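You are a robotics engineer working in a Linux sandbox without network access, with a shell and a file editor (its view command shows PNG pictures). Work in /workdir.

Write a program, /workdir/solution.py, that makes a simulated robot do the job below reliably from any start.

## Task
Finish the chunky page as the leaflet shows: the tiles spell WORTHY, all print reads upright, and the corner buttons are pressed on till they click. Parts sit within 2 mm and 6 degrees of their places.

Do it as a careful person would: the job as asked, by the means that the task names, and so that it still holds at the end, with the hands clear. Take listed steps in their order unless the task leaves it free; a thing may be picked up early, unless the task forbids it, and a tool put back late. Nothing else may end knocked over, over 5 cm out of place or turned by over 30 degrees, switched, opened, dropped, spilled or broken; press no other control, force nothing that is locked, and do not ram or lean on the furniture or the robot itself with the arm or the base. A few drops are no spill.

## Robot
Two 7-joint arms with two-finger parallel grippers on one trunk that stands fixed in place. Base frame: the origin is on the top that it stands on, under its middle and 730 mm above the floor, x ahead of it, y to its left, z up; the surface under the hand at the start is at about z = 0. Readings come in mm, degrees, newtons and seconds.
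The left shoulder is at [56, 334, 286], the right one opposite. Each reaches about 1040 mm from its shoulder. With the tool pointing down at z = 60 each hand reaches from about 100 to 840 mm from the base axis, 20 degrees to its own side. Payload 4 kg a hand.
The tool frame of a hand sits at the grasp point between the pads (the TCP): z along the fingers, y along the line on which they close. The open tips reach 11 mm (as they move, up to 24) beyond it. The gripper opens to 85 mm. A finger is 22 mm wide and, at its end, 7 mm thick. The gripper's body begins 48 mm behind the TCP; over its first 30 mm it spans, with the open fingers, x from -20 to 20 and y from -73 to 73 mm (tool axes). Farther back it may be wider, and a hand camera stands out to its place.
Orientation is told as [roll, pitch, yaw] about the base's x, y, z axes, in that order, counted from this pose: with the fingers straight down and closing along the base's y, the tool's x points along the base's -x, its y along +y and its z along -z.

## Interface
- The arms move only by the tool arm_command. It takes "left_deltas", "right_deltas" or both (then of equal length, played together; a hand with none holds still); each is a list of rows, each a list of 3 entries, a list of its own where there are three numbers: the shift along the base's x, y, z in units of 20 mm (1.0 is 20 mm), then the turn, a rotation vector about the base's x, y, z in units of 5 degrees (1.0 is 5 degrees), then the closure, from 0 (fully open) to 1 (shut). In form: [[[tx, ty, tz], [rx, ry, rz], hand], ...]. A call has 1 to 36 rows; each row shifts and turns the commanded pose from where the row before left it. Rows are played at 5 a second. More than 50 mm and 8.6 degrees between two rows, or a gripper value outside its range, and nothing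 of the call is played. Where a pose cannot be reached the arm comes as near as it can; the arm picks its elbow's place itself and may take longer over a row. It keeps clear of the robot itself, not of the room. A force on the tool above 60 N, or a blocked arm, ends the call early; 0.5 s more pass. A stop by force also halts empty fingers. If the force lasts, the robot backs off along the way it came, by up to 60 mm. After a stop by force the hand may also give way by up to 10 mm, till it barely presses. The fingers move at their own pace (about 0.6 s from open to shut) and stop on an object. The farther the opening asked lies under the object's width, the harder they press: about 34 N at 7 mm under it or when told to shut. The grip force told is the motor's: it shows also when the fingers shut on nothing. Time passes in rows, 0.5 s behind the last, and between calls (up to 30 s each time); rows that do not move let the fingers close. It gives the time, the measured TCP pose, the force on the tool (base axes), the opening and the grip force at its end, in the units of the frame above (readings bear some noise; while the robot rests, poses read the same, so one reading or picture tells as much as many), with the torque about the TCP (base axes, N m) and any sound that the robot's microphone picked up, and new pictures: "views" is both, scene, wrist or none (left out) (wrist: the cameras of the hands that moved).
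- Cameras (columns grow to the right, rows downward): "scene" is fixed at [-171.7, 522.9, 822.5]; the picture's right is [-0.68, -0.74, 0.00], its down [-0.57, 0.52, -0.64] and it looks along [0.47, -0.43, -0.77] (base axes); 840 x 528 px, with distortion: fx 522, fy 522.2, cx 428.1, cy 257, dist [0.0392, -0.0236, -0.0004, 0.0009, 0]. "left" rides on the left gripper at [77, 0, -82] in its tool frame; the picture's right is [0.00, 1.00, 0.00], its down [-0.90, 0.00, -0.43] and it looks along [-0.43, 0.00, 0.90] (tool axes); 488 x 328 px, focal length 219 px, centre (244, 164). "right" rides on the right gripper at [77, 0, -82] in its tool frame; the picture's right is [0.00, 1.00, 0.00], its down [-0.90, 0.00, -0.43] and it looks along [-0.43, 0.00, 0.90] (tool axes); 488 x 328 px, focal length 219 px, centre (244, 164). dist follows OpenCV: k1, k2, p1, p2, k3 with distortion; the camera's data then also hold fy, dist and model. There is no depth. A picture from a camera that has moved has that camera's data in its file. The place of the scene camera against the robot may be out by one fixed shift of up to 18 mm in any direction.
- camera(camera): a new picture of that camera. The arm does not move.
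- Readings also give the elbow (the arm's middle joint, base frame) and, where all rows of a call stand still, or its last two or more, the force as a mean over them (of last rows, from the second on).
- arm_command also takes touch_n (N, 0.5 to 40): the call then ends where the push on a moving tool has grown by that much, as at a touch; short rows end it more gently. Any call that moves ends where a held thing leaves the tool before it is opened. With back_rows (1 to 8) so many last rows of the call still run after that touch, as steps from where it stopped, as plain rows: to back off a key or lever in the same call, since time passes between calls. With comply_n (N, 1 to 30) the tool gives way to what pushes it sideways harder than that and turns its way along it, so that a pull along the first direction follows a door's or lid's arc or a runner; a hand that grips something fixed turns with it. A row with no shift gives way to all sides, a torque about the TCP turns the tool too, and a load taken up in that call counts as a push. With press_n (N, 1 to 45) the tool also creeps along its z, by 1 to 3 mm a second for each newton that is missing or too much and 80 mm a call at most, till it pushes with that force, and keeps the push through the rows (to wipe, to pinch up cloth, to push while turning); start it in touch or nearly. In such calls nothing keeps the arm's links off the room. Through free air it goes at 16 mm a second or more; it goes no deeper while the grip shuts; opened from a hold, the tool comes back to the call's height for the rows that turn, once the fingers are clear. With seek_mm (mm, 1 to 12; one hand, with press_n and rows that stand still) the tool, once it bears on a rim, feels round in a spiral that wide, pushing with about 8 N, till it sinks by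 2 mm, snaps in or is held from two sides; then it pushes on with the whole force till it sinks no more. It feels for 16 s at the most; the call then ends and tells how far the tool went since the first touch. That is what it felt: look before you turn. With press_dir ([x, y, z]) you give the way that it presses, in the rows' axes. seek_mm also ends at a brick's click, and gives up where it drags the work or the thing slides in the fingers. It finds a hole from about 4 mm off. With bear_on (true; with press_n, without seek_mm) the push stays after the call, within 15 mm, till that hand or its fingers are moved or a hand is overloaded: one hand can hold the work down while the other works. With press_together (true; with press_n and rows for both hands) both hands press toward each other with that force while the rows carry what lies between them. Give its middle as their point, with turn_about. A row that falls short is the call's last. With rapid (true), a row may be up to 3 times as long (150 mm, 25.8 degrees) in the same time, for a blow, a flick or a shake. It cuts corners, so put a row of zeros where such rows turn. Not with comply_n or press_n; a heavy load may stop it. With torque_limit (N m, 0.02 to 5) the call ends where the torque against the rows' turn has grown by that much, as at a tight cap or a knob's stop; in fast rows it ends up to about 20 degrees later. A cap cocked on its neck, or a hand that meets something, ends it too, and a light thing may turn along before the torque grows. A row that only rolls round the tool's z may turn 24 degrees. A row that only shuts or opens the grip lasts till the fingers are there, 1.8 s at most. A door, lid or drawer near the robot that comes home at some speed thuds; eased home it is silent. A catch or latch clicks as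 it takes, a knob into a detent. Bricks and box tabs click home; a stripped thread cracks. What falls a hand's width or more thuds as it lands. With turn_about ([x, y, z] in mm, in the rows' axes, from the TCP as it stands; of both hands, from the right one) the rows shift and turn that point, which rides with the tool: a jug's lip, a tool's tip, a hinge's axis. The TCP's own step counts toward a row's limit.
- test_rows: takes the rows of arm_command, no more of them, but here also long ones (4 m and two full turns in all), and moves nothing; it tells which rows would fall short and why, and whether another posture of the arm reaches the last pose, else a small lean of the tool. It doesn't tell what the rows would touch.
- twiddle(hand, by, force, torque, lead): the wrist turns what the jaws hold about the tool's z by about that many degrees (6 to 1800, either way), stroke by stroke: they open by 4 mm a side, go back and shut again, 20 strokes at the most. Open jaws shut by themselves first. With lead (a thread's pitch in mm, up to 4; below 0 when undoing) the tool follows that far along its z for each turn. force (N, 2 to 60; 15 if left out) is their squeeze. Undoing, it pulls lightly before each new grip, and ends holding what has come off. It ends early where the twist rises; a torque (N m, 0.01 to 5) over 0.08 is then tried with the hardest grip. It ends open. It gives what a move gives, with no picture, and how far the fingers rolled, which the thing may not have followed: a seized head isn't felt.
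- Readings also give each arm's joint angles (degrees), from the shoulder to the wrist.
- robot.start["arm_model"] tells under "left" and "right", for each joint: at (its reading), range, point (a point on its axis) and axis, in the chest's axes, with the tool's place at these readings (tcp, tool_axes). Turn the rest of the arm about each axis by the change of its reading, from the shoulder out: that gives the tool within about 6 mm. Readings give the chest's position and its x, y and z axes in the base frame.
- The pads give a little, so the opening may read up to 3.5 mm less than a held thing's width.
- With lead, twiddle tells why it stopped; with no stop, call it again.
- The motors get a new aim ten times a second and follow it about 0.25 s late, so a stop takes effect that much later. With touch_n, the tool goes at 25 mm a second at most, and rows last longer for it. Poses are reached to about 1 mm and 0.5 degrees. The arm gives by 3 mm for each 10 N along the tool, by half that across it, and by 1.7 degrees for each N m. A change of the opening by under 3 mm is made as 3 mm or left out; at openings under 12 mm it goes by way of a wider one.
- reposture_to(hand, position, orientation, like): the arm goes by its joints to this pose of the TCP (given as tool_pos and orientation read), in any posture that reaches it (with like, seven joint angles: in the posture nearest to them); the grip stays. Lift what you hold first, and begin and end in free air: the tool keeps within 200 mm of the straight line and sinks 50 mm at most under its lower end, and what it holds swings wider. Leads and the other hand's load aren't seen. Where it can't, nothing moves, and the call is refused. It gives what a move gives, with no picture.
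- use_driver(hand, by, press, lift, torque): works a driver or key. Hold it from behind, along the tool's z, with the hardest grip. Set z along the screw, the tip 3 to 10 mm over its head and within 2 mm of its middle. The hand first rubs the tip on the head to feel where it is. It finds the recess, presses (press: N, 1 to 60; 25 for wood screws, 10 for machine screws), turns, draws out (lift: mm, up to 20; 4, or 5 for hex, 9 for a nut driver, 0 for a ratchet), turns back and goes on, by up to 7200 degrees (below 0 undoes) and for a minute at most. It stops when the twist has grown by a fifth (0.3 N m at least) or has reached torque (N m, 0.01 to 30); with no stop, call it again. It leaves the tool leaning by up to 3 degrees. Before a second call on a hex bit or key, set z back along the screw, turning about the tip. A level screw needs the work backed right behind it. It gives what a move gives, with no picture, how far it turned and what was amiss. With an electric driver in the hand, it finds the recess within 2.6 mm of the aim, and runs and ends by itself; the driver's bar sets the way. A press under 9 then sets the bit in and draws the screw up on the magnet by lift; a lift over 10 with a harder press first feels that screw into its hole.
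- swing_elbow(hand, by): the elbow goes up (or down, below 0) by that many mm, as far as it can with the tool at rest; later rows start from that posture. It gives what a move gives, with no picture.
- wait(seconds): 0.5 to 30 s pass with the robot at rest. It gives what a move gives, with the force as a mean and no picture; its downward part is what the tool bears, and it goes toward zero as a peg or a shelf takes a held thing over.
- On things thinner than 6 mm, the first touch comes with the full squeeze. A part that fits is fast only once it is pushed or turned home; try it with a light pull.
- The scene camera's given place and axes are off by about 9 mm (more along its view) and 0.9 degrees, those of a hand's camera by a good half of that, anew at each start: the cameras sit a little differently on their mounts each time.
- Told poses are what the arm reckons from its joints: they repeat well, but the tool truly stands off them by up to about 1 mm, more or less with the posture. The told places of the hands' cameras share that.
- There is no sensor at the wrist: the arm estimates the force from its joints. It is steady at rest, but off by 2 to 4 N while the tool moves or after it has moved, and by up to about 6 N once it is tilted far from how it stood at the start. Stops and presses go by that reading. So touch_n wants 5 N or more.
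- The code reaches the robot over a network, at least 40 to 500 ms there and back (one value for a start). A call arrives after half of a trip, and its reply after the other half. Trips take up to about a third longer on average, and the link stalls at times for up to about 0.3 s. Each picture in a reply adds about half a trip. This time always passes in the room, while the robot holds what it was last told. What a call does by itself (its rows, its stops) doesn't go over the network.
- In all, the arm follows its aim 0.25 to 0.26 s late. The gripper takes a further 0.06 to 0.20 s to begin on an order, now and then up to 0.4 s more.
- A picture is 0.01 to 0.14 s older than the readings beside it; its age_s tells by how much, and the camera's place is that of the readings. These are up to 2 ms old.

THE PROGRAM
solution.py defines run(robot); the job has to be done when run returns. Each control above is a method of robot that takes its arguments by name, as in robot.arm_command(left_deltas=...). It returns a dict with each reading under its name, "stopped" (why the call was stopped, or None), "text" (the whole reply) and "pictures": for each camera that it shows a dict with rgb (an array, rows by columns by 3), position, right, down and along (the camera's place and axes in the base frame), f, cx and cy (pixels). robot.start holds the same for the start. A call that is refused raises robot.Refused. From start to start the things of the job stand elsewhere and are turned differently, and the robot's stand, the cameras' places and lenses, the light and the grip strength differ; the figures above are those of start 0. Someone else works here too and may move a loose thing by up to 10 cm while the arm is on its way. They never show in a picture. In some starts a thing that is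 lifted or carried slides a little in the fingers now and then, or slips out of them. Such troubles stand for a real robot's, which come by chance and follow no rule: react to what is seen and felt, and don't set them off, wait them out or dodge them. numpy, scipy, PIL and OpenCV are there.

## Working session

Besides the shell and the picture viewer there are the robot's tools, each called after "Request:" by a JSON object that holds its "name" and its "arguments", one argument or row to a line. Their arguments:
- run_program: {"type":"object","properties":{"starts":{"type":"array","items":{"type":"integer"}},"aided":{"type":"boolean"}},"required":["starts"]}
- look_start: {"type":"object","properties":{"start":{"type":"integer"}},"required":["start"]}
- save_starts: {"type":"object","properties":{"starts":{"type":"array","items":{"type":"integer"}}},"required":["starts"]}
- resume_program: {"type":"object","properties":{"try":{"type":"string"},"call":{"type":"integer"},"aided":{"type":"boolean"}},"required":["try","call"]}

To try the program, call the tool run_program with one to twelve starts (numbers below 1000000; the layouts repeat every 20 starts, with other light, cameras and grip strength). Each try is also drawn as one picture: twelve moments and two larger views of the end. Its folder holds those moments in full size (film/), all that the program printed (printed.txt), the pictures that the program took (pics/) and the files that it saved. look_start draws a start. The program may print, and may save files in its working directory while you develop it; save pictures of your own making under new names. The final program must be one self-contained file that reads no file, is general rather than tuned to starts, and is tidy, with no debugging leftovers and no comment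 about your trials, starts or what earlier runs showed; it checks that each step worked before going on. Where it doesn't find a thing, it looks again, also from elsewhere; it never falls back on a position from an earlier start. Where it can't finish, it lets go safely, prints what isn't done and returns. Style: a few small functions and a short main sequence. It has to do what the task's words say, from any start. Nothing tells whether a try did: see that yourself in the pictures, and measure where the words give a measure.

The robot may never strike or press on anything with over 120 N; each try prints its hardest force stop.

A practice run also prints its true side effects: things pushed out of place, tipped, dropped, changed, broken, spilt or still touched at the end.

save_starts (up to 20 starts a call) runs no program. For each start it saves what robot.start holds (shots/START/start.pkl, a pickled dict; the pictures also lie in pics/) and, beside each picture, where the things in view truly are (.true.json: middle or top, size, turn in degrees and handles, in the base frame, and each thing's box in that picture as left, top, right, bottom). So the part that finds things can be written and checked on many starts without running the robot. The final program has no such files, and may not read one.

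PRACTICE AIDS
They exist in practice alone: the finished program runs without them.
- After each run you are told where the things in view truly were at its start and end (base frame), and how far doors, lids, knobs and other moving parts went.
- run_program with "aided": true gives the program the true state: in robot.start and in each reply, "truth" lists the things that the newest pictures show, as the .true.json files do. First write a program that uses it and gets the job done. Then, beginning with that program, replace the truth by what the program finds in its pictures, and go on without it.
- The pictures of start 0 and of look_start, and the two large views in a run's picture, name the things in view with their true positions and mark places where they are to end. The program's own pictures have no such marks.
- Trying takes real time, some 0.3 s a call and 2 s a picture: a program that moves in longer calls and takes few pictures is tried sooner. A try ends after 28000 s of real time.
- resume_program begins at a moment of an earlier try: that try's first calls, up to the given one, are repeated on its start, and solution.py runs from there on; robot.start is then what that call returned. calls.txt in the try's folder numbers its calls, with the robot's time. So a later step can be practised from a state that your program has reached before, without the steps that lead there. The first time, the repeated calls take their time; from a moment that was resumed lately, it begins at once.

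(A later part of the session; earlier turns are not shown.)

```bash
cd /workdir; cut -c1-190 runs/011_start21/log.txt | head -150
```

```text
  59 calib right 3 [336, 80, 14, -90, 0] [0.46 3.32 -5.69 0.07 -0.11 -0.30]
  91 survey right 4 ()
 134 calib left 3 [336, 80, 14, -90, 0] [0.02 -1.24 3.97 -0.06 -0.01 -0.06]
 165 survey left 4 ()
 191  inspect tile W [238 473] left shot 15 ([241, 475, 8, -117, 0], [2.11, 2.03], [])
 191  plan board left cost 8.99 w 22.00 34.00 lean 15 ([340, 230, 8, -90, 0], 15)
 204   feel free [-1.02 0.21 -0.68 0.05] F [1.90 0.40 0.00]
 206  grip 15.00 22.00 38.30
 220    ! arm_command call 100 stopped in row 10 (left hand): the force on the tool changed by as much as was asked; the commanded pose now lies on the row's lin []
 220   feel touch [0.25 -0.44 4.43 -0.01] F [-1.50 -0.40 -0.40]
 227  inspect tile W [340 230] left shot 17 ([340, 230, 8, -90, 0], [2.14], [])
 227  plan page left cost 0.49 w 22.00 34.00 lean 0 
 237   feel free [-0.12 0.33 0.26 0.14] F [0.80 -2.30 0.30]
 239  grip 15.00 22.00 39.40
 243   hand shot 19 0 [-0.51 0.00 0.29 0.02 0.33 -0.80] page [0.80 -0.48 0.12 0.04]
 247    ! arm_command call 121 stopped in row 7 (left hand): the force on the tool changed by as much as was asked; the commanded pose now lies on the row's line []
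 247   feel touch [0.33 0.25 5.50 0.14] F [-0.80 1.60 0.50]
 248   hand shot 20 1 [1.17 0.01 -1.11 0.08 -0.35 0.44] page [0.03 -0.19 -0.18 0.02]
 251    ! arm_command call 125 stopped in row 5 (left hand): the force on the tool changed by as much as was asked; the commanded pose now lies on the row's line []
 251   feel touch [0.22 -0.10 7.08 -0.12] F [0.50 -0.20 0.60]
 252   hand shot 21 1 [1.60 0.21 -1.57 0.45 7.38 -0.25] page [-0.08 -0.34 0.11 0.02]
 256    ! arm_command call 129 stopped in row 4 (left hand): the force on the tool changed by as much as was asked; the commanded pose now lies on the row's line []
 256   feel touch [-0.22 0.21 7.77 0.17] F [-0.30 0.60 0.60]
 256   hand shot 22 1 [0.77 -0.03 0.62 -0.01 -0.41 0.43] page [-0.20 -0.12 0.03 -0.03]
 260    ! arm_command call 133 stopped in row 4 (left hand): the force on the tool changed by as much as was asked; the commanded pose now lies on the row's line []
 260   feel touch [-0.58 -0.25 7.39 -0.26] F [1.10 -0.10 1.00]
 261   hand shot 23 1 [-1.54 -0.15 -0.64 -0.28 -9.53 -0.63] page [-0.24 -0.32 -0.09 -0.05]
 265    ! arm_command call 137 stopped in row 6 (left hand): the force on the tool changed by as much as was asked; the commanded pose now lies on the row's line []
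 265   feel touch [-0.57 0.20 5.66 0.07] F [0.90 -1.10 -0.40]
 266   hand shot 24 1 [2.74 0.18 -2.34 -0.09 7.41 0.23] page [-0.11 -0.91 -0.06 -0.03]
 269    ! arm_command call 141 stopped in row 4 (left hand): the force on the tool changed by as much as was asked; the commanded pose now lies on the row's line []
 269   feel touch [0.42 4.35 7.70 0.19] F [-2.40 2.00 0.10]
 270   hand shot 25 1 [-0.90 -0.00 0.56 -0.02 0.12 -0.42] page [0.25 -0.47 -0.06 -0.70]
 273    ! arm_command call 145 stopped in row 4 (left hand): the force on the tool changed by as much as was asked; the commanded pose now lies on the row's line []
 273   feel touch [0.58 6.35 9.15 0.35] F [-1.50 -0.40 0.80]
 274   hand shot 26 0 [1.15 -0.02 -0.06 -0.01 -0.18 0.51] page [-0.09 -0.32 -0.06 -0.90]
 277    ! arm_command call 149 stopped in row 3 (left hand): the force on the tool changed by as much as was asked; the commanded pose now lies on the row's line []
 277   feel touch [-0.03 0.33 10.69 0.13] F [0.40 1.50 -2.10]
 277   BLOCKED the part doesn't go into its place in ['run', 'finish', 'insert'] shot 26
 284    ! arm_command call 152 stopped in row 14 (left hand): the force on the tool changed by as much as was asked; the commanded pose now lies on the row's lin []
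 284   feel touch [0.10 0.00 11.90 0.00] F [-0.30 -1.10 -1.10]
 297  inspect tile W [293 -70] right shot 27 ([293, -71, 8, -123, 0], [2.12], ['button'])
 297  plan page right cost 2.12 w 22.00 34.00 lean 0 
 313   feel free [-0.00 0.26 0.97 0.09] F [-1.30 1.40 -0.70]
 315  grip 15.00 22.00 39.30
 320   hand shot 29 0 [-0.12 0.00 -0.17 0.01 -0.21 -0.37] page [0.60 -0.51 0.20 -0.73]
 324    ! arm_command call 175 stopped in row 6 (right hand): the force on the tool changed by as much as was asked; the commanded pose now lies on the row's lin []
 324   feel touch [-0.53 -0.34 3.02 -0.13] F [-1.00 1.00 0.50]
 329  in place True shot 30
 329 == tile W True real 397
 346  inspect tile O [449 223] left shot 31 ([449, 222, 8, 136, 0], [2.04], [])
 346  plan page left cost 1.49 w 22.00 34.00 lean 0 
 359   feel free [0.78 0.21 0.52 0.24] F [-0.90 0.10 0.30]
 361  grip 15.00 22.00 38.60
 366   hand shot 33 0 [-0.29 0.00 0.24 0.01 0.41 -0.38] page [-0.17 -0.23 -0.16 -0.85]
 370   feel free [0.49 -0.09 2.38 -0.13] F [1.10 -0.70 7.20]
 375  in place True shot 34
 375 == tile O True real 458
 380  inspect tile R [386 393] left shot 35 ([385, 392, 8, 104, 0], [2.08], ['plaque', 'tile Y'])
 380  plan page left cost 13.48 w 22.00 27.00 lean 0 
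 389   feel free [0.09 -0.82 0.48 -0.07] F [-0.20 -0.20 -0.70]
 390  grip 15.00 22.00 38.90
 405   hand shot 37 0 [-1.23 0.00 -0.23 0.01 0.45 -0.28] page [-0.40 0.31 0.01 -0.08]
 409    ! arm_command call 226 stopped in row 6 (left hand): the force on the tool changed by as much as was asked; the commanded pose now lies on the row's line []
 409   feel touch [-0.14 0.01 2.43 0.36] F [1.10 0.40 0.30]
 414  in place True shot 38
 414 == tile R True real 515
 426  inspect tile T [280 275] left shot 39 ([281, 275, 8, 151, 0], [2.06], ['tile H'])
 426  plan board left cost 8.99 w 22.00 34.00 lean 15 ([368, 280, 8, -90, 0], 15)
 442   feel free [-0.41 -1.26 0.48 -0.13] F [0.30 0.50 1.40]
 444  grip 15.00 22.00 39.20
 457    ! arm_command call 253 stopped in row 10 (left hand): the force on the tool changed by as much as was asked; the commanded pose now lies on the row's lin []
 457   feel touch [0.63 -0.56 3.71 0.09] F [-0.10 0.00 -0.10]
 464  inspect tile T [367 279] left shot 41 ([368, 279, 8, -90, 0], [2.1], [])
 464  plan page left cost 0.62 w 22.00 34.00 lean 0 
 472   feel free [-0.03 0.01 0.28 0.25] F [0.80 0.60 -1.10]
 473  grip 15.00 22.00 38.80
 478   hand shot 43 0 [-0.21 0.61 0.25 0.04 1.24 0.17] page [0.28 -0.37 0.02 0.04]
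 482   feel free [0.47 -0.36 2.28 -0.05] F [-0.80 1.30 3.10]
 487  in place True shot 44
 487 == tile T True real 615
 493  inspect tile H [224 301] left shot 45 ([225, 302, 8, 64, 0], [2.07], [])
 493  plan board left cost 8.99 w 19.00 31.00 lean 15 ([266, -70, 8, -90, 0], 15)
 510   feel free [-0.21 0.46 -0.16 -0.14] F [1.20 0.90 -1.30]
 512  grip 12.00 18.90 39.70
 527    ! arm_command call 299 stopped in row 10 (left hand): the force on the tool changed by as much as was asked; the commanded pose now lies on the row's lin []
 527   feel touch [1.16 0.05 4.08 -0.06] F [0.50 1.20 1.30]
 551  inspect tile H [267 -70] right shot 47 ([267, -70, 8, -90, 0], [2.12], [])
 551  plan page right cost 0.88 w 22.00 34.00 lean 0 
 564   feel free [0.04 0.16 -0.03 0.03] F [-1.10 0.40 0.30]
 566  grip 15.00 22.00 39.20
 571   hand shot 49 0 [-0.35 0.00 0.27 0.01 0.14 -0.41] page [-0.22 -0.09 -0.15 -0.19]
 575    ! arm_command call 325 stopped in row 6 (right hand): the force on the tool changed by as much as was asked; the commanded pose now lies on the row's lin []
 575   feel touch [-0.09 0.34 2.62 -0.03] F [-1.10 0.40 0.20]
 579  in place True shot 50
 579 == tile H True real 741
 623  inspect tile Y [382 352] left shot 53 ([381, 351, 8, 110, 0], [1.47, 1.54, 1.62], [])
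 623  plan page left cost 4.34 w 22.00 34.00 lean 0 
 638   feel free [0.22 0.16 0.19 -0.21] F [0.80 -0.20 -0.20]
 640  grip 15.00 22.00 38.80
 655   hand shot 55 0 [-0.59 0.00 0.33 0.01 0.14 -0.51] page [-0.72 0.15 -0.29 -0.11]
 659    ! arm_command call 368 stopped in row 6 (left hand): the force on the tool changed by as much as was asked; the commanded pose now lies on the row's line []
 659   feel touch [-0.43 -0.76 6.25 -0.10] F [-0.60 1.90 -0.30]
 660   hand shot 56 1 [0.10 -0.00 0.17 0.03 0.47 -0.75] page [-0.76 0.65 -0.62 0.09]
 663    ! arm_command call 372 stopped in row 5 (left hand): the force on the tool changed by as much as was asked; the commanded pose now lies on the row's line []
 663   feel touch [0.42 0.09 7.68 0.07] F [0.80 0.40 -0.70]
 664   hand shot 57 1 [-0.09 0.00 -0.23 0.05 0.13 0.15] page [-0.41 0.29 -0.01 0.07]
 667    ! arm_command call 376 stopped in row 6 (left hand): the force on the tool changed by as much as was asked; the commanded pose now lies on the row's line []
 667   feel touch [0.33 0.28 6.62 0.03] F [-0.50 -1.10 -0.70]
 668   hand shot 58 1 [0.21 -0.00 -0.38 0.04 -0.23 0.05] page [-0.56 0.76 -0.14 0.03]
 672    ! arm_command call 380 stopped in row 6 (left hand): the force on the tool changed by as much as was asked; the commanded pose now lies on the row's line []
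 672   feel touch [0.15 -0.10 3.86 0.02] F [1.20 0.70 -1.00]
 677  in place True shot 59
 677 == tile Y True real 876
 692  inspect plaque [440 408] left shot 60 ([440, 408, 8, -4, 0], [2.18], [])
 692  plan page left cost 1.31 w 54.00 66.00 lean 0 
 699   feel free [-0.17 -0.24 0.67 -0.23] F [1.00 -0.10 0.00]
 701  grip 47.00 54.00 38.80
 708   hand shot 62 0 [-0.25 0.18 0.30 0.04 -0.37 -0.12] page [0.07 1.04 0.15 0.05]
 712    ! arm_command call 402 stopped in row 6 (left hand): the force on the tool changed by as much as was asked; the commanded pose now lies on the row's line []
 712   feel touch [0.24 -0.57 2.60 0.18] F [-2.40 0.70 1.30]
 716  in place True shot 63
 716 == plaque True real 936
 743  inspect large butterfly [458 -71] right shot 64 ([458, -71, 8, 95, 0], [2.06], [])
 743  plan page right cost 4.29 w 38.54 50.54 lean 0 
 751   feel free [0.24 -0.27 0.37 0.25] F [-2.50 1.20 0.80]
 752  grip 36.34 38.00 5.90
 767   hand shot 66 0 [-0.01 0.31 0.15 0.05 -0.27 -0.67] page [-0.44 0.62 -0.21 0.14]
 771    ! arm_command call 429 stopped in row 6 (right hand): the force on the tool changed by as much as was asked; the commanded pose now lies on the row's lin []
 771   feel touch [0.17 -0.20 3.17 -0.12] F [-1.50 0.50 1.10]
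 775  in place True shot 67
 775 == large butterfly True real 1027
 789  inspect small butterfly [380 -193] right shot 68 ([381, -192, 8, 88, 0], [2.28], [])
 789  plan page right cost 5.69 w 28.55 40.55 lean 0 
 808   feel free [-0.78 -0.92 0.24 0.08] F [-0.30 0.20 -0.40]
 810  grip 26.35 27.90 10.10
 823   hand shot 70 0 [-0.31 0.48 -0.23 0.01 -0.21 -0.19] page [0.17 0.00 0.34 -0.05]
 827    ! arm_command call 455 stopped in row 7 (right hand): the force on the tool changed by as much as was asked; the commanded pose now lies on the row's lin []
 827   feel touch [-0.28 0.01 2.82 0.20] F [-1.60 -1.20 -0.50]
 832  in place True shot 71
 832 == small butterfly True real 1112
 842  inspect gold butterfly [477 -173] right shot 72 ([477, -174, 8, 136, 0], [2.29], [])
 842  plan page right cost 3.58 w 32.83 44.83 lean 0 
 854   feel free [-0.08 0.02 0.86 0.15] F [-1.40 0.60 -1.60]
 856  grip 30.63 32.40 10.40
 868   hand shot 74 0 [0.12 0.43 -0.04 -0.03 -0.46 -0.61] page [-0.34 0.23 -0.38 0.00]
 872    ! arm_command call 481 stopped in row 6 (right hand): the force on the tool changed by as much as was asked; the commanded pose now lies on the row's lin []
 872   feel touch [0.37 0.18 3.28 0.16] F [-0.40 0.50 -0.80]
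 876  in place True shot 75
 876 == gold butterfly True real 1183
```

```bash
cd /workdir && ls && wc -l src/*.py && cat src/a_base.py src/b_view.py src/c_page.py
```

```text
dev
pics
runs
shots
solution.py
src
start0
  106 src/a_base.py
   77 src/b_view.py
  144 src/c_page.py
  314 src/d_parts.py
  200 src/e_arm.py
   92 src/f_setup.py
  138 src/g_grasp.py
  108 src/h_hands.py
  175 src/i_job.py
   12 src/z_run.py
 1366 total
"""Finish the chunky page: six letter tiles, the plaque, three butterflies and four buttons.

Both hand cameras are calibrated on the page's pockets. Each part is then found by fitting its
shape to hand-camera pictures, picked up, lined up with its place by sight, put in and checked.
Lengths are in mm, angles in degrees, and a pose is a 4x4 matrix.
"""
import itertools
from collections import namedtuple

import cv2
import numpy as np
from scipy.spatial import ConvexHull
from scipy.spatial.transform import Rotation

BOARD_TOP = 8.0
PAGE_TOP = 14.0
PAGE_HALF = np.array([74.0, 105.0])
POCKET_DEPTH = 4.0


# ---------------------------------------------------------------- geometry

def turn(x=0.0, y=0.0, z=0.0):
    """The pose that only turns, by this rotation vector."""
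    pose = np.eye(4)
    pose[:3, :3] = cv2.Rodrigues(np.radians([x, y, z]))[0]
    return pose


def shift(x=0.0, y=0.0, z=0.0):
    pose = np.eye(4)
    pose[:3, 3] = x, y, z
    return pose


def placed(pose, position):
    """The same orientation at another position."""
    return shift(*(position - pose[:3, 3])) @ pose


def above(pose, height):
    return shift(z=height) @ pose


def nudged(pose, change):
    """The pose shifted and turned in its own axes."""
    return pose @ shift(*change[:3]) @ turn(*change[3:6])


def difference(pose, other):
    """Shift and rotation vector, in the base's axes, that lead from pose to other."""
    spin = Rotation.from_matrix(other[:3, :3] @ pose[:3, :3].T).as_rotvec(degrees=True)
    return np.r_[other[:3, 3] - pose[:3, 3], spin]


def carry(pose, points):
    return np.asarray(points) @ pose[:3, :3].T + pose[:3, 3]


def inverse(pose):
    return np.linalg.inv(pose)


def length(vectors):
    return np.linalg.norm(vectors, axis=-1)


def unit(vectors):
    return vectors / np.maximum(length(vectors)[..., None], 1e-9)


def wrap(angle):
    return (angle + 180) % 360 - 180


def heading(vector):
    return np.degrees(np.arctan2(vector[1], vector[0]))


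def tilt(pose):
    return np.degrees(np.arccos(np.clip(pose[2, 2], -1, 1)))


def at_height(points, z):
    points = np.asarray(points, float)
    return np.concatenate([points, np.full(points.shape[:-1] + (1,), z)], axis=-1)


def grid(xs, ys):
    return np.stack(np.meshgrid(xs, ys), axis=-1)


def solve(misfit, prior, size, scale, rounds=3):
    """Robust Gauss-Newton from zero; misfit(x) may hold outliers beyond scale, prior(x) not."""
    x = np.zeros(size)
    both = lambda y: np.r_[misfit(y) / scale, prior(y)]
    start, count = both(x), len(misfit(x))
    slopes = np.stack([both(step) - start for step in np.eye(size) * 0.01], axis=1) / 0.01
    for _ in range(2 * rounds):
        error = start + slopes @ x
        weight = np.ones(len(error))
        weight[:count] = 1 / np.sqrt(1 + error[:count] ** 2)
        x = np.linalg.lstsq(slopes * weight[:, None], -start * weight, rcond=None)[0]
    return x


# ---------------------------------------------------------------- pictures

def sample(image, pixels):
    """Values of an image at pixel positions of any array shape."""
    flat = pixels.reshape(-1, 2).astype(np.float32)
    rows = np.resize(flat, (len(flat) // 1024 + 1, 1024, 2))
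    values = cv2.remap(image, rows, None, cv2.INTER_LINEAR, borderMode=cv2.BORDER_REPLICATE)
    return values.reshape((-1,) + image.shape[2:])[:len(flat)].reshape(pixels.shape[:-1] + image.shape[2:])


class View:
    """A picture, the camera's pose, and which of its pixels the fingers leave free."""

    def __init__(self, picture, arm=None):
        self.told = np.eye(4)
        self.told[:3] = np.stack([picture[key] for key in ("right", "down", "along", "position")], axis=1)
        self.arm, self.colours = arm, None
        self.camera, self.tool = (self.told, None) if arm is None else (self.told @ arm.mount, arm.pose)
        self.focal = picture["f"]
        self.middle = np.array([picture["cx"], picture["cy"]]) - 0.5
        self.rgb = picture["rgb"].astype(np.float32) / 255
        self.light = cv2.GaussianBlur(self.rgb ** 2.2, (0, 0), 0.6)
        self.free = np.pad(np.ones(np.array(self.rgb.shape[:2]) - 4, np.float32), 2)
        for side in (-1, 1) if arm else ():
            tip = tip_reach(arm.opening)
            corners = [(x * half, side * (arm.opening / 2 + y), z) for x in (-1, 1) for half, y, z in
                       ((12, -1, tip + 1), (12, 10, tip + 1), (13, -1, tip - 40), (20, 24, tip - 25), (22, 50, -40))]
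            outline = cv2.convexHull(self.project(carry(self.tool, corners)).astype(np.int32))
            cv2.fillConvexPoly(self.free, outline, 0)
            cv2.polylines(self.free, [outline], True, 0, 7)

    def maps(self, paint):
        """For each pixel: the share of this paint, its print, the edge strength, and whether it is free."""
        self.colours = self.colours or colour_maps(self)
        return cv2.merge([*self.colours[0][paint], self.colours[1], self.free])

    def project(self, points, camera=None):
        camera = self.camera if camera is None else camera
        local = (points - camera[:3, 3]) @ camera[:3, :3]
        return self.focal * local[..., :2] / np.maximum(local[..., 2:], 1) + self.middle

    def unproject(self, pixels, z):
        """Where the rays through these pixels meet the level z."""
        rays = at_height((pixels - self.middle) / self.focal, 1) @ self.camera[:3, :3].T
        return self.camera[:3, 3] + rays * (z - self.camera[2, 3]) / np.minimum(rays[..., 2:], -1e-3)

    def sees(self, points):
        return sample(self.free, self.project(points)) > 0.99

    def across(self, points, tangents, outward):
        """Pixels of edge points, and the outward directions across the edges there."""
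        pixels = self.project(points)
        normals = unit(self.project(points + 0.1 * tangents) - pixels)[..., ::-1] * [1, -1]
        sign = np.sign(np.sum((self.project(points + 0.1 * outward) - pixels) * normals, axis=-1))
        return pixels, normals * np.where(sign < 0, -1, 1)[..., None]

    def snap(self, pixels, normals, reach, inside, bounded):
        """Offsets to the likeliest edges along the normals, and those edges' contrast.

        Where bounded is set, the edge is one at which the map inside falls off."""
        steps = np.arange(-reach - 1, reach + 1.01, 0.5)
        lines = pixels[:, None] + steps[:, None] * normals[:, None]
        sideways = normals[:, None, ::-1] * [1, -1]
        profile = sum(sample(self.light, lines + k * sideways) for k in (-1, 0, 1)) / 3
        slope = length(profile[:, 2:] - profile[:, :-2])
        contrast = slope / np.sqrt(length(profile[:, 1:-1]) + 0.02)
        within = sample(inside, lines[:, 1:-1] - 1.5 * normals[:, None])
        beyond = sample(inside, lines[:, 1:-1] + 1.5 * normals[:, None])
        fitting = np.where(bounded[:, None], np.clip(within - beyond, 0, 1), np.minimum(within, beyond))
        merit = np.sqrt(contrast) * (0.12 + fitting) * np.exp(-0.5 * (steps[1:-1] / reach) ** 2)
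        peak = (slope[:, 1:-1] >= slope[:, :-2]) & (slope[:, 1:-1] > slope[:, 2:])
        best, row = np.argmax(merit[:, 1:-1] * peak, axis=1) + 1, np.arange(len(pixels))
        before, top, after = (slope[row, best + k] for k in (-1, 0, 1))
        fraction = np.clip(0.5 * (before - after) / np.minimum(before - 2 * top + after, -1e-6), -1, 1)
        return steps[best + 1] + 0.5 * fraction, contrast[row, best] * peak[row, best - 1]


# ---------------------------------------------------------------- the page

# Pockets, in the page's axes (x to the reader's right, y up): x, y, turn, upper width, lower width, height.
POCKETS = [(22.7 * (k - 2.5), 58.9, 0, 20.1, 20.1, 23.1) for k in range(6)] + [
    (24.0, -13.0, -4, 55.1, 55.1, 73.1), (-38.0, 11.0, 20, 23.1, 12.9, 19.6),
    (-35.9, -47.1, -20, 17.5, 9.5, 14.8), (12.1, -77.9, 10, 20.1, 11.1, 16.7)]
STUDS = [(-58.0, 89.0), (58.0, 89.0), (-58.0, -89.0), (58.0, -89.0)]
PRINT_GRID = at_height(grid(np.arange(-76, 76.1, 0.5), np.arange(-107, 107.1, 0.5)), 0)


def trapezoid(x, y, angle, upper, lower, height):
    corners = np.array([(-lower, -height), (lower, -height), (upper, height), (-upper, height)]) / 2
    return carry(shift(x, y) @ turn(z=angle), at_height(corners, 0))[:, :2]


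def along_outline(polygon, spacing, margin):
    """Points on an anticlockwise polygon's sides, with the sides' directions and outward normals."""
    points, tangents = [], []
    for start, end in zip(polygon, np.roll(polygon, -1, axis=0)):
        size = length(end - start)
        count = int(max(size - 2 * margin, 0) / spacing) + 1
        inset = margin / size if count > 1 else 0.5
        points.append(start + np.outer(np.linspace(inset, 1 - inset, count), end - start))
        tangents.append(np.tile(unit(end - start), (count, 1)))
    points, tangents = at_height(np.vstack(points), 0), at_height(np.vstack(tangents), 0)
    return points, tangents, np.cross(tangents, [0, 0, 1])


POCKET_EDGES = [np.vstack(item) for item in zip(*(along_outline(trapezoid(*p), 2.5, 2) for p in POCKETS))]
POCKET_EDGES = [item[np.abs(POCKET_EDGES[0][:, 0]) < 66] for item in POCKET_EDGES]


def search_pattern(view, image, level, layers, half):
    """How well, and in which pose, flat layers of (outline, shade) show in one of a view's images."""
    xs, ys = np.arange(-60, 660, 2.0), np.arange(-660, 760, 2.0)
    points = at_height(grid(xs, ys), level)
    flat = np.where(view.sees(points), sample(np.float32(image), view.project(points)), np.float32(0.3))
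    best = (0.0, np.eye(4))
    for yaw in range(-180, 180, 4):
        pattern = np.full((2 * half + 1,) * 2, 0.3, np.float32)
        for outline, shade in layers:
            corners = carry(turn(z=yaw), at_height(outline, 0))[:, :2] / 2 + half
            cv2.fillConvexPoly(pattern, np.int32(corners * 16), shade, shift=4)
        _, match, _, (column, row) = cv2.minMaxLoc(cv2.matchTemplate(flat, pattern, cv2.TM_CCOEFF_NORMED))
        if match > best[0]:
            best = (match, shift(xs[column + half], ys[row + half], level) @ turn(z=yaw))
    return best


def search_page(view):
    layers = [(trapezoid(0, 0, 0, 148, 148, 210), 1.0)] + [(trapezoid(*pocket), 0.25) for pocket in POCKETS]
    return search_pattern(view, view.rgb[..., 0], PAGE_TOP, layers, 65)


def pocket_edges(view, page, reach):
    """Pocket edges that a view shows: their points on the page, their pixels and their normals."""
    points, tangents, outward = POCKET_EDGES
    world = carry(page, points)
    pixels, normals = view.across(world, tangents @ page[:3, :3].T, outward @ page[:3, :3].T)
    red = view.rgb[..., 0]
    dark = np.clip(2.2 - 2.5 * red / np.percentile(sample(red, pixels), 90), 0, 1).astype(np.float32)
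    offsets, contrast = view.snap(pixels, normals, reach, dark, np.ones(len(points), bool))
    good = (contrast > 0.08) & view.sees(world)
    return points[good], (pixels + offsets[:, None] * normals)[good], normals[good]


def edge_misfit(view, pose, edges, camera=None):
    points, pixels, normals = edges
    return np.sum((view.project(carry(pose, points), camera) - pixels) * normals, axis=1)


def fit_pockets(view, page):
    """The page's pose in one view, from a rough one, and the pocket edges that it rests on."""
    for reach in (8, 6, 4, 3, 2, 2):
        edges = pocket_edges(view, page, reach)
        change = solve(lambda x: edge_misfit(view, nudged(page, x), edges),
                       lambda x: x / [4, 4, 4, 0.5, 0.5, 2], 6, reach / 5)
        page = nudged(page, change)
    return page, edges


def calibrate(views):
    """Camera mount and page pose that explain the pockets in all views, and the share of edges that agree."""
    pages, found = zip(*(fit_pockets(view, search_page(view)[1]) for view in views))
    page, mount = pages[0], np.eye(4)

    def misfit(x):
        return np.concatenate([edge_misfit(view, nudged(page, x), edges, view.told @ nudged(mount, x[6:]))
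                               for view, edges in zip(views, found)])

    def prior(x):
        moved = nudged(page, x)
        return np.r_[(moved[2, 3] - PAGE_TOP) / 0.1, moved[:2, 2] / 0.0005,
                     difference(np.eye(4), nudged(mount, x[6:])) / np.repeat([8, 0.6], 3)]

    for scale in (4, 2, 1, 0.4, 0.4):
        change = solve(misfit, prior, 12, scale)
        page, mount = nudged(page, change), nudged(mount, change[6:])
    for view in views:
        view.camera = view.told @ mount
    return mount, page, np.sum(np.abs(misfit(np.zeros(12))) < 1) / (len(views) * len(POCKET_EDGES[0]))


def page_print(view, page):
    """The page as a view shows it, laid flat at two pixels to the mm, and where it is visible."""
    world = carry(page, PRINT_GRID)
    return sample(np.sqrt(view.light[..., 1] + view.light[..., 2]), view.project(world)), view.sees(world)


def track_page(view, page, reference):
    """The page's exact pose in a view, by patches of its print; None if too few are seen."""
    pattern, known = reference
    slopes = np.stack(np.gradient(cv2.GaussianBlur(pattern, (0, 0), 1))[::-1], axis=-1)
    for reach in (10, 4, 3):
        flat, seen = page_print(view, page)
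        flat = np.pad(flat, reach, mode="edge")
        found = []
        for row, column in itertools.product(range(0, 404, 13), range(0, 280, 13)):
            box = np.s_[row:row + 26, column:column + 26]
            point = PRINT_GRID[box].mean(axis=(0, 1))
            if not (seen[box].all() and known[box].all()) or length(point[:2] - STUDS).min() < 14:
                continue
            around = flat[row:row + 26 + 2 * reach, column:column + 26 + 2 * reach]
            match = cv2.matchTemplate(around, pattern[box], cv2.TM_CCOEFF_NORMED)
            _, top, _, (x, y) = cv2.minMaxLoc(match)
            if top < 0.75 or not (0 < x < 2 * reach and 0 < y < 2 * reach):
                continue
            low, high = match[[y, y - 1], [x - 1, x]], match[[y, y + 1], [x + 1, x]]
            offset = np.array([x, y]) - reach + 0.5 * (low - high) / np.minimum(low + high - 2 * top, -1e-6)
            strengths, ways = np.linalg.eigh(np.einsum("ijk,ijl->kl", slopes[box], slopes[box]))
            found += [(point, point + at_height(offset / 2, 0), at_height(way, 0))
                      for way, strength in zip(ways.T, strengths) if strength > 0.2 * strengths[1]]
        if len(found) < 30:
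            return None
        points, shown, ways = (np.array(item) for item in zip(*found))
        pixels, normals = view.across(carry(page, shown), np.cross(ways, [0, 0, 1]) @ page[:3, :3].T,
                                      ways @ page[:3, :3].T)
        misfit = lambda x: np.sum((view.project(carry(nudged(page, x), points)) - pixels) * normals, axis=1)
        change = solve(misfit, lambda x: x / [4, 4, 1.5, 0.3, 0.3, 1], 6, reach / 10, rounds=6)
        agreeing = np.sum(np.abs(misfit(change)) < 0.7)
        page = nudged(page, change)
    return page if agreeing >= 30 else None
```

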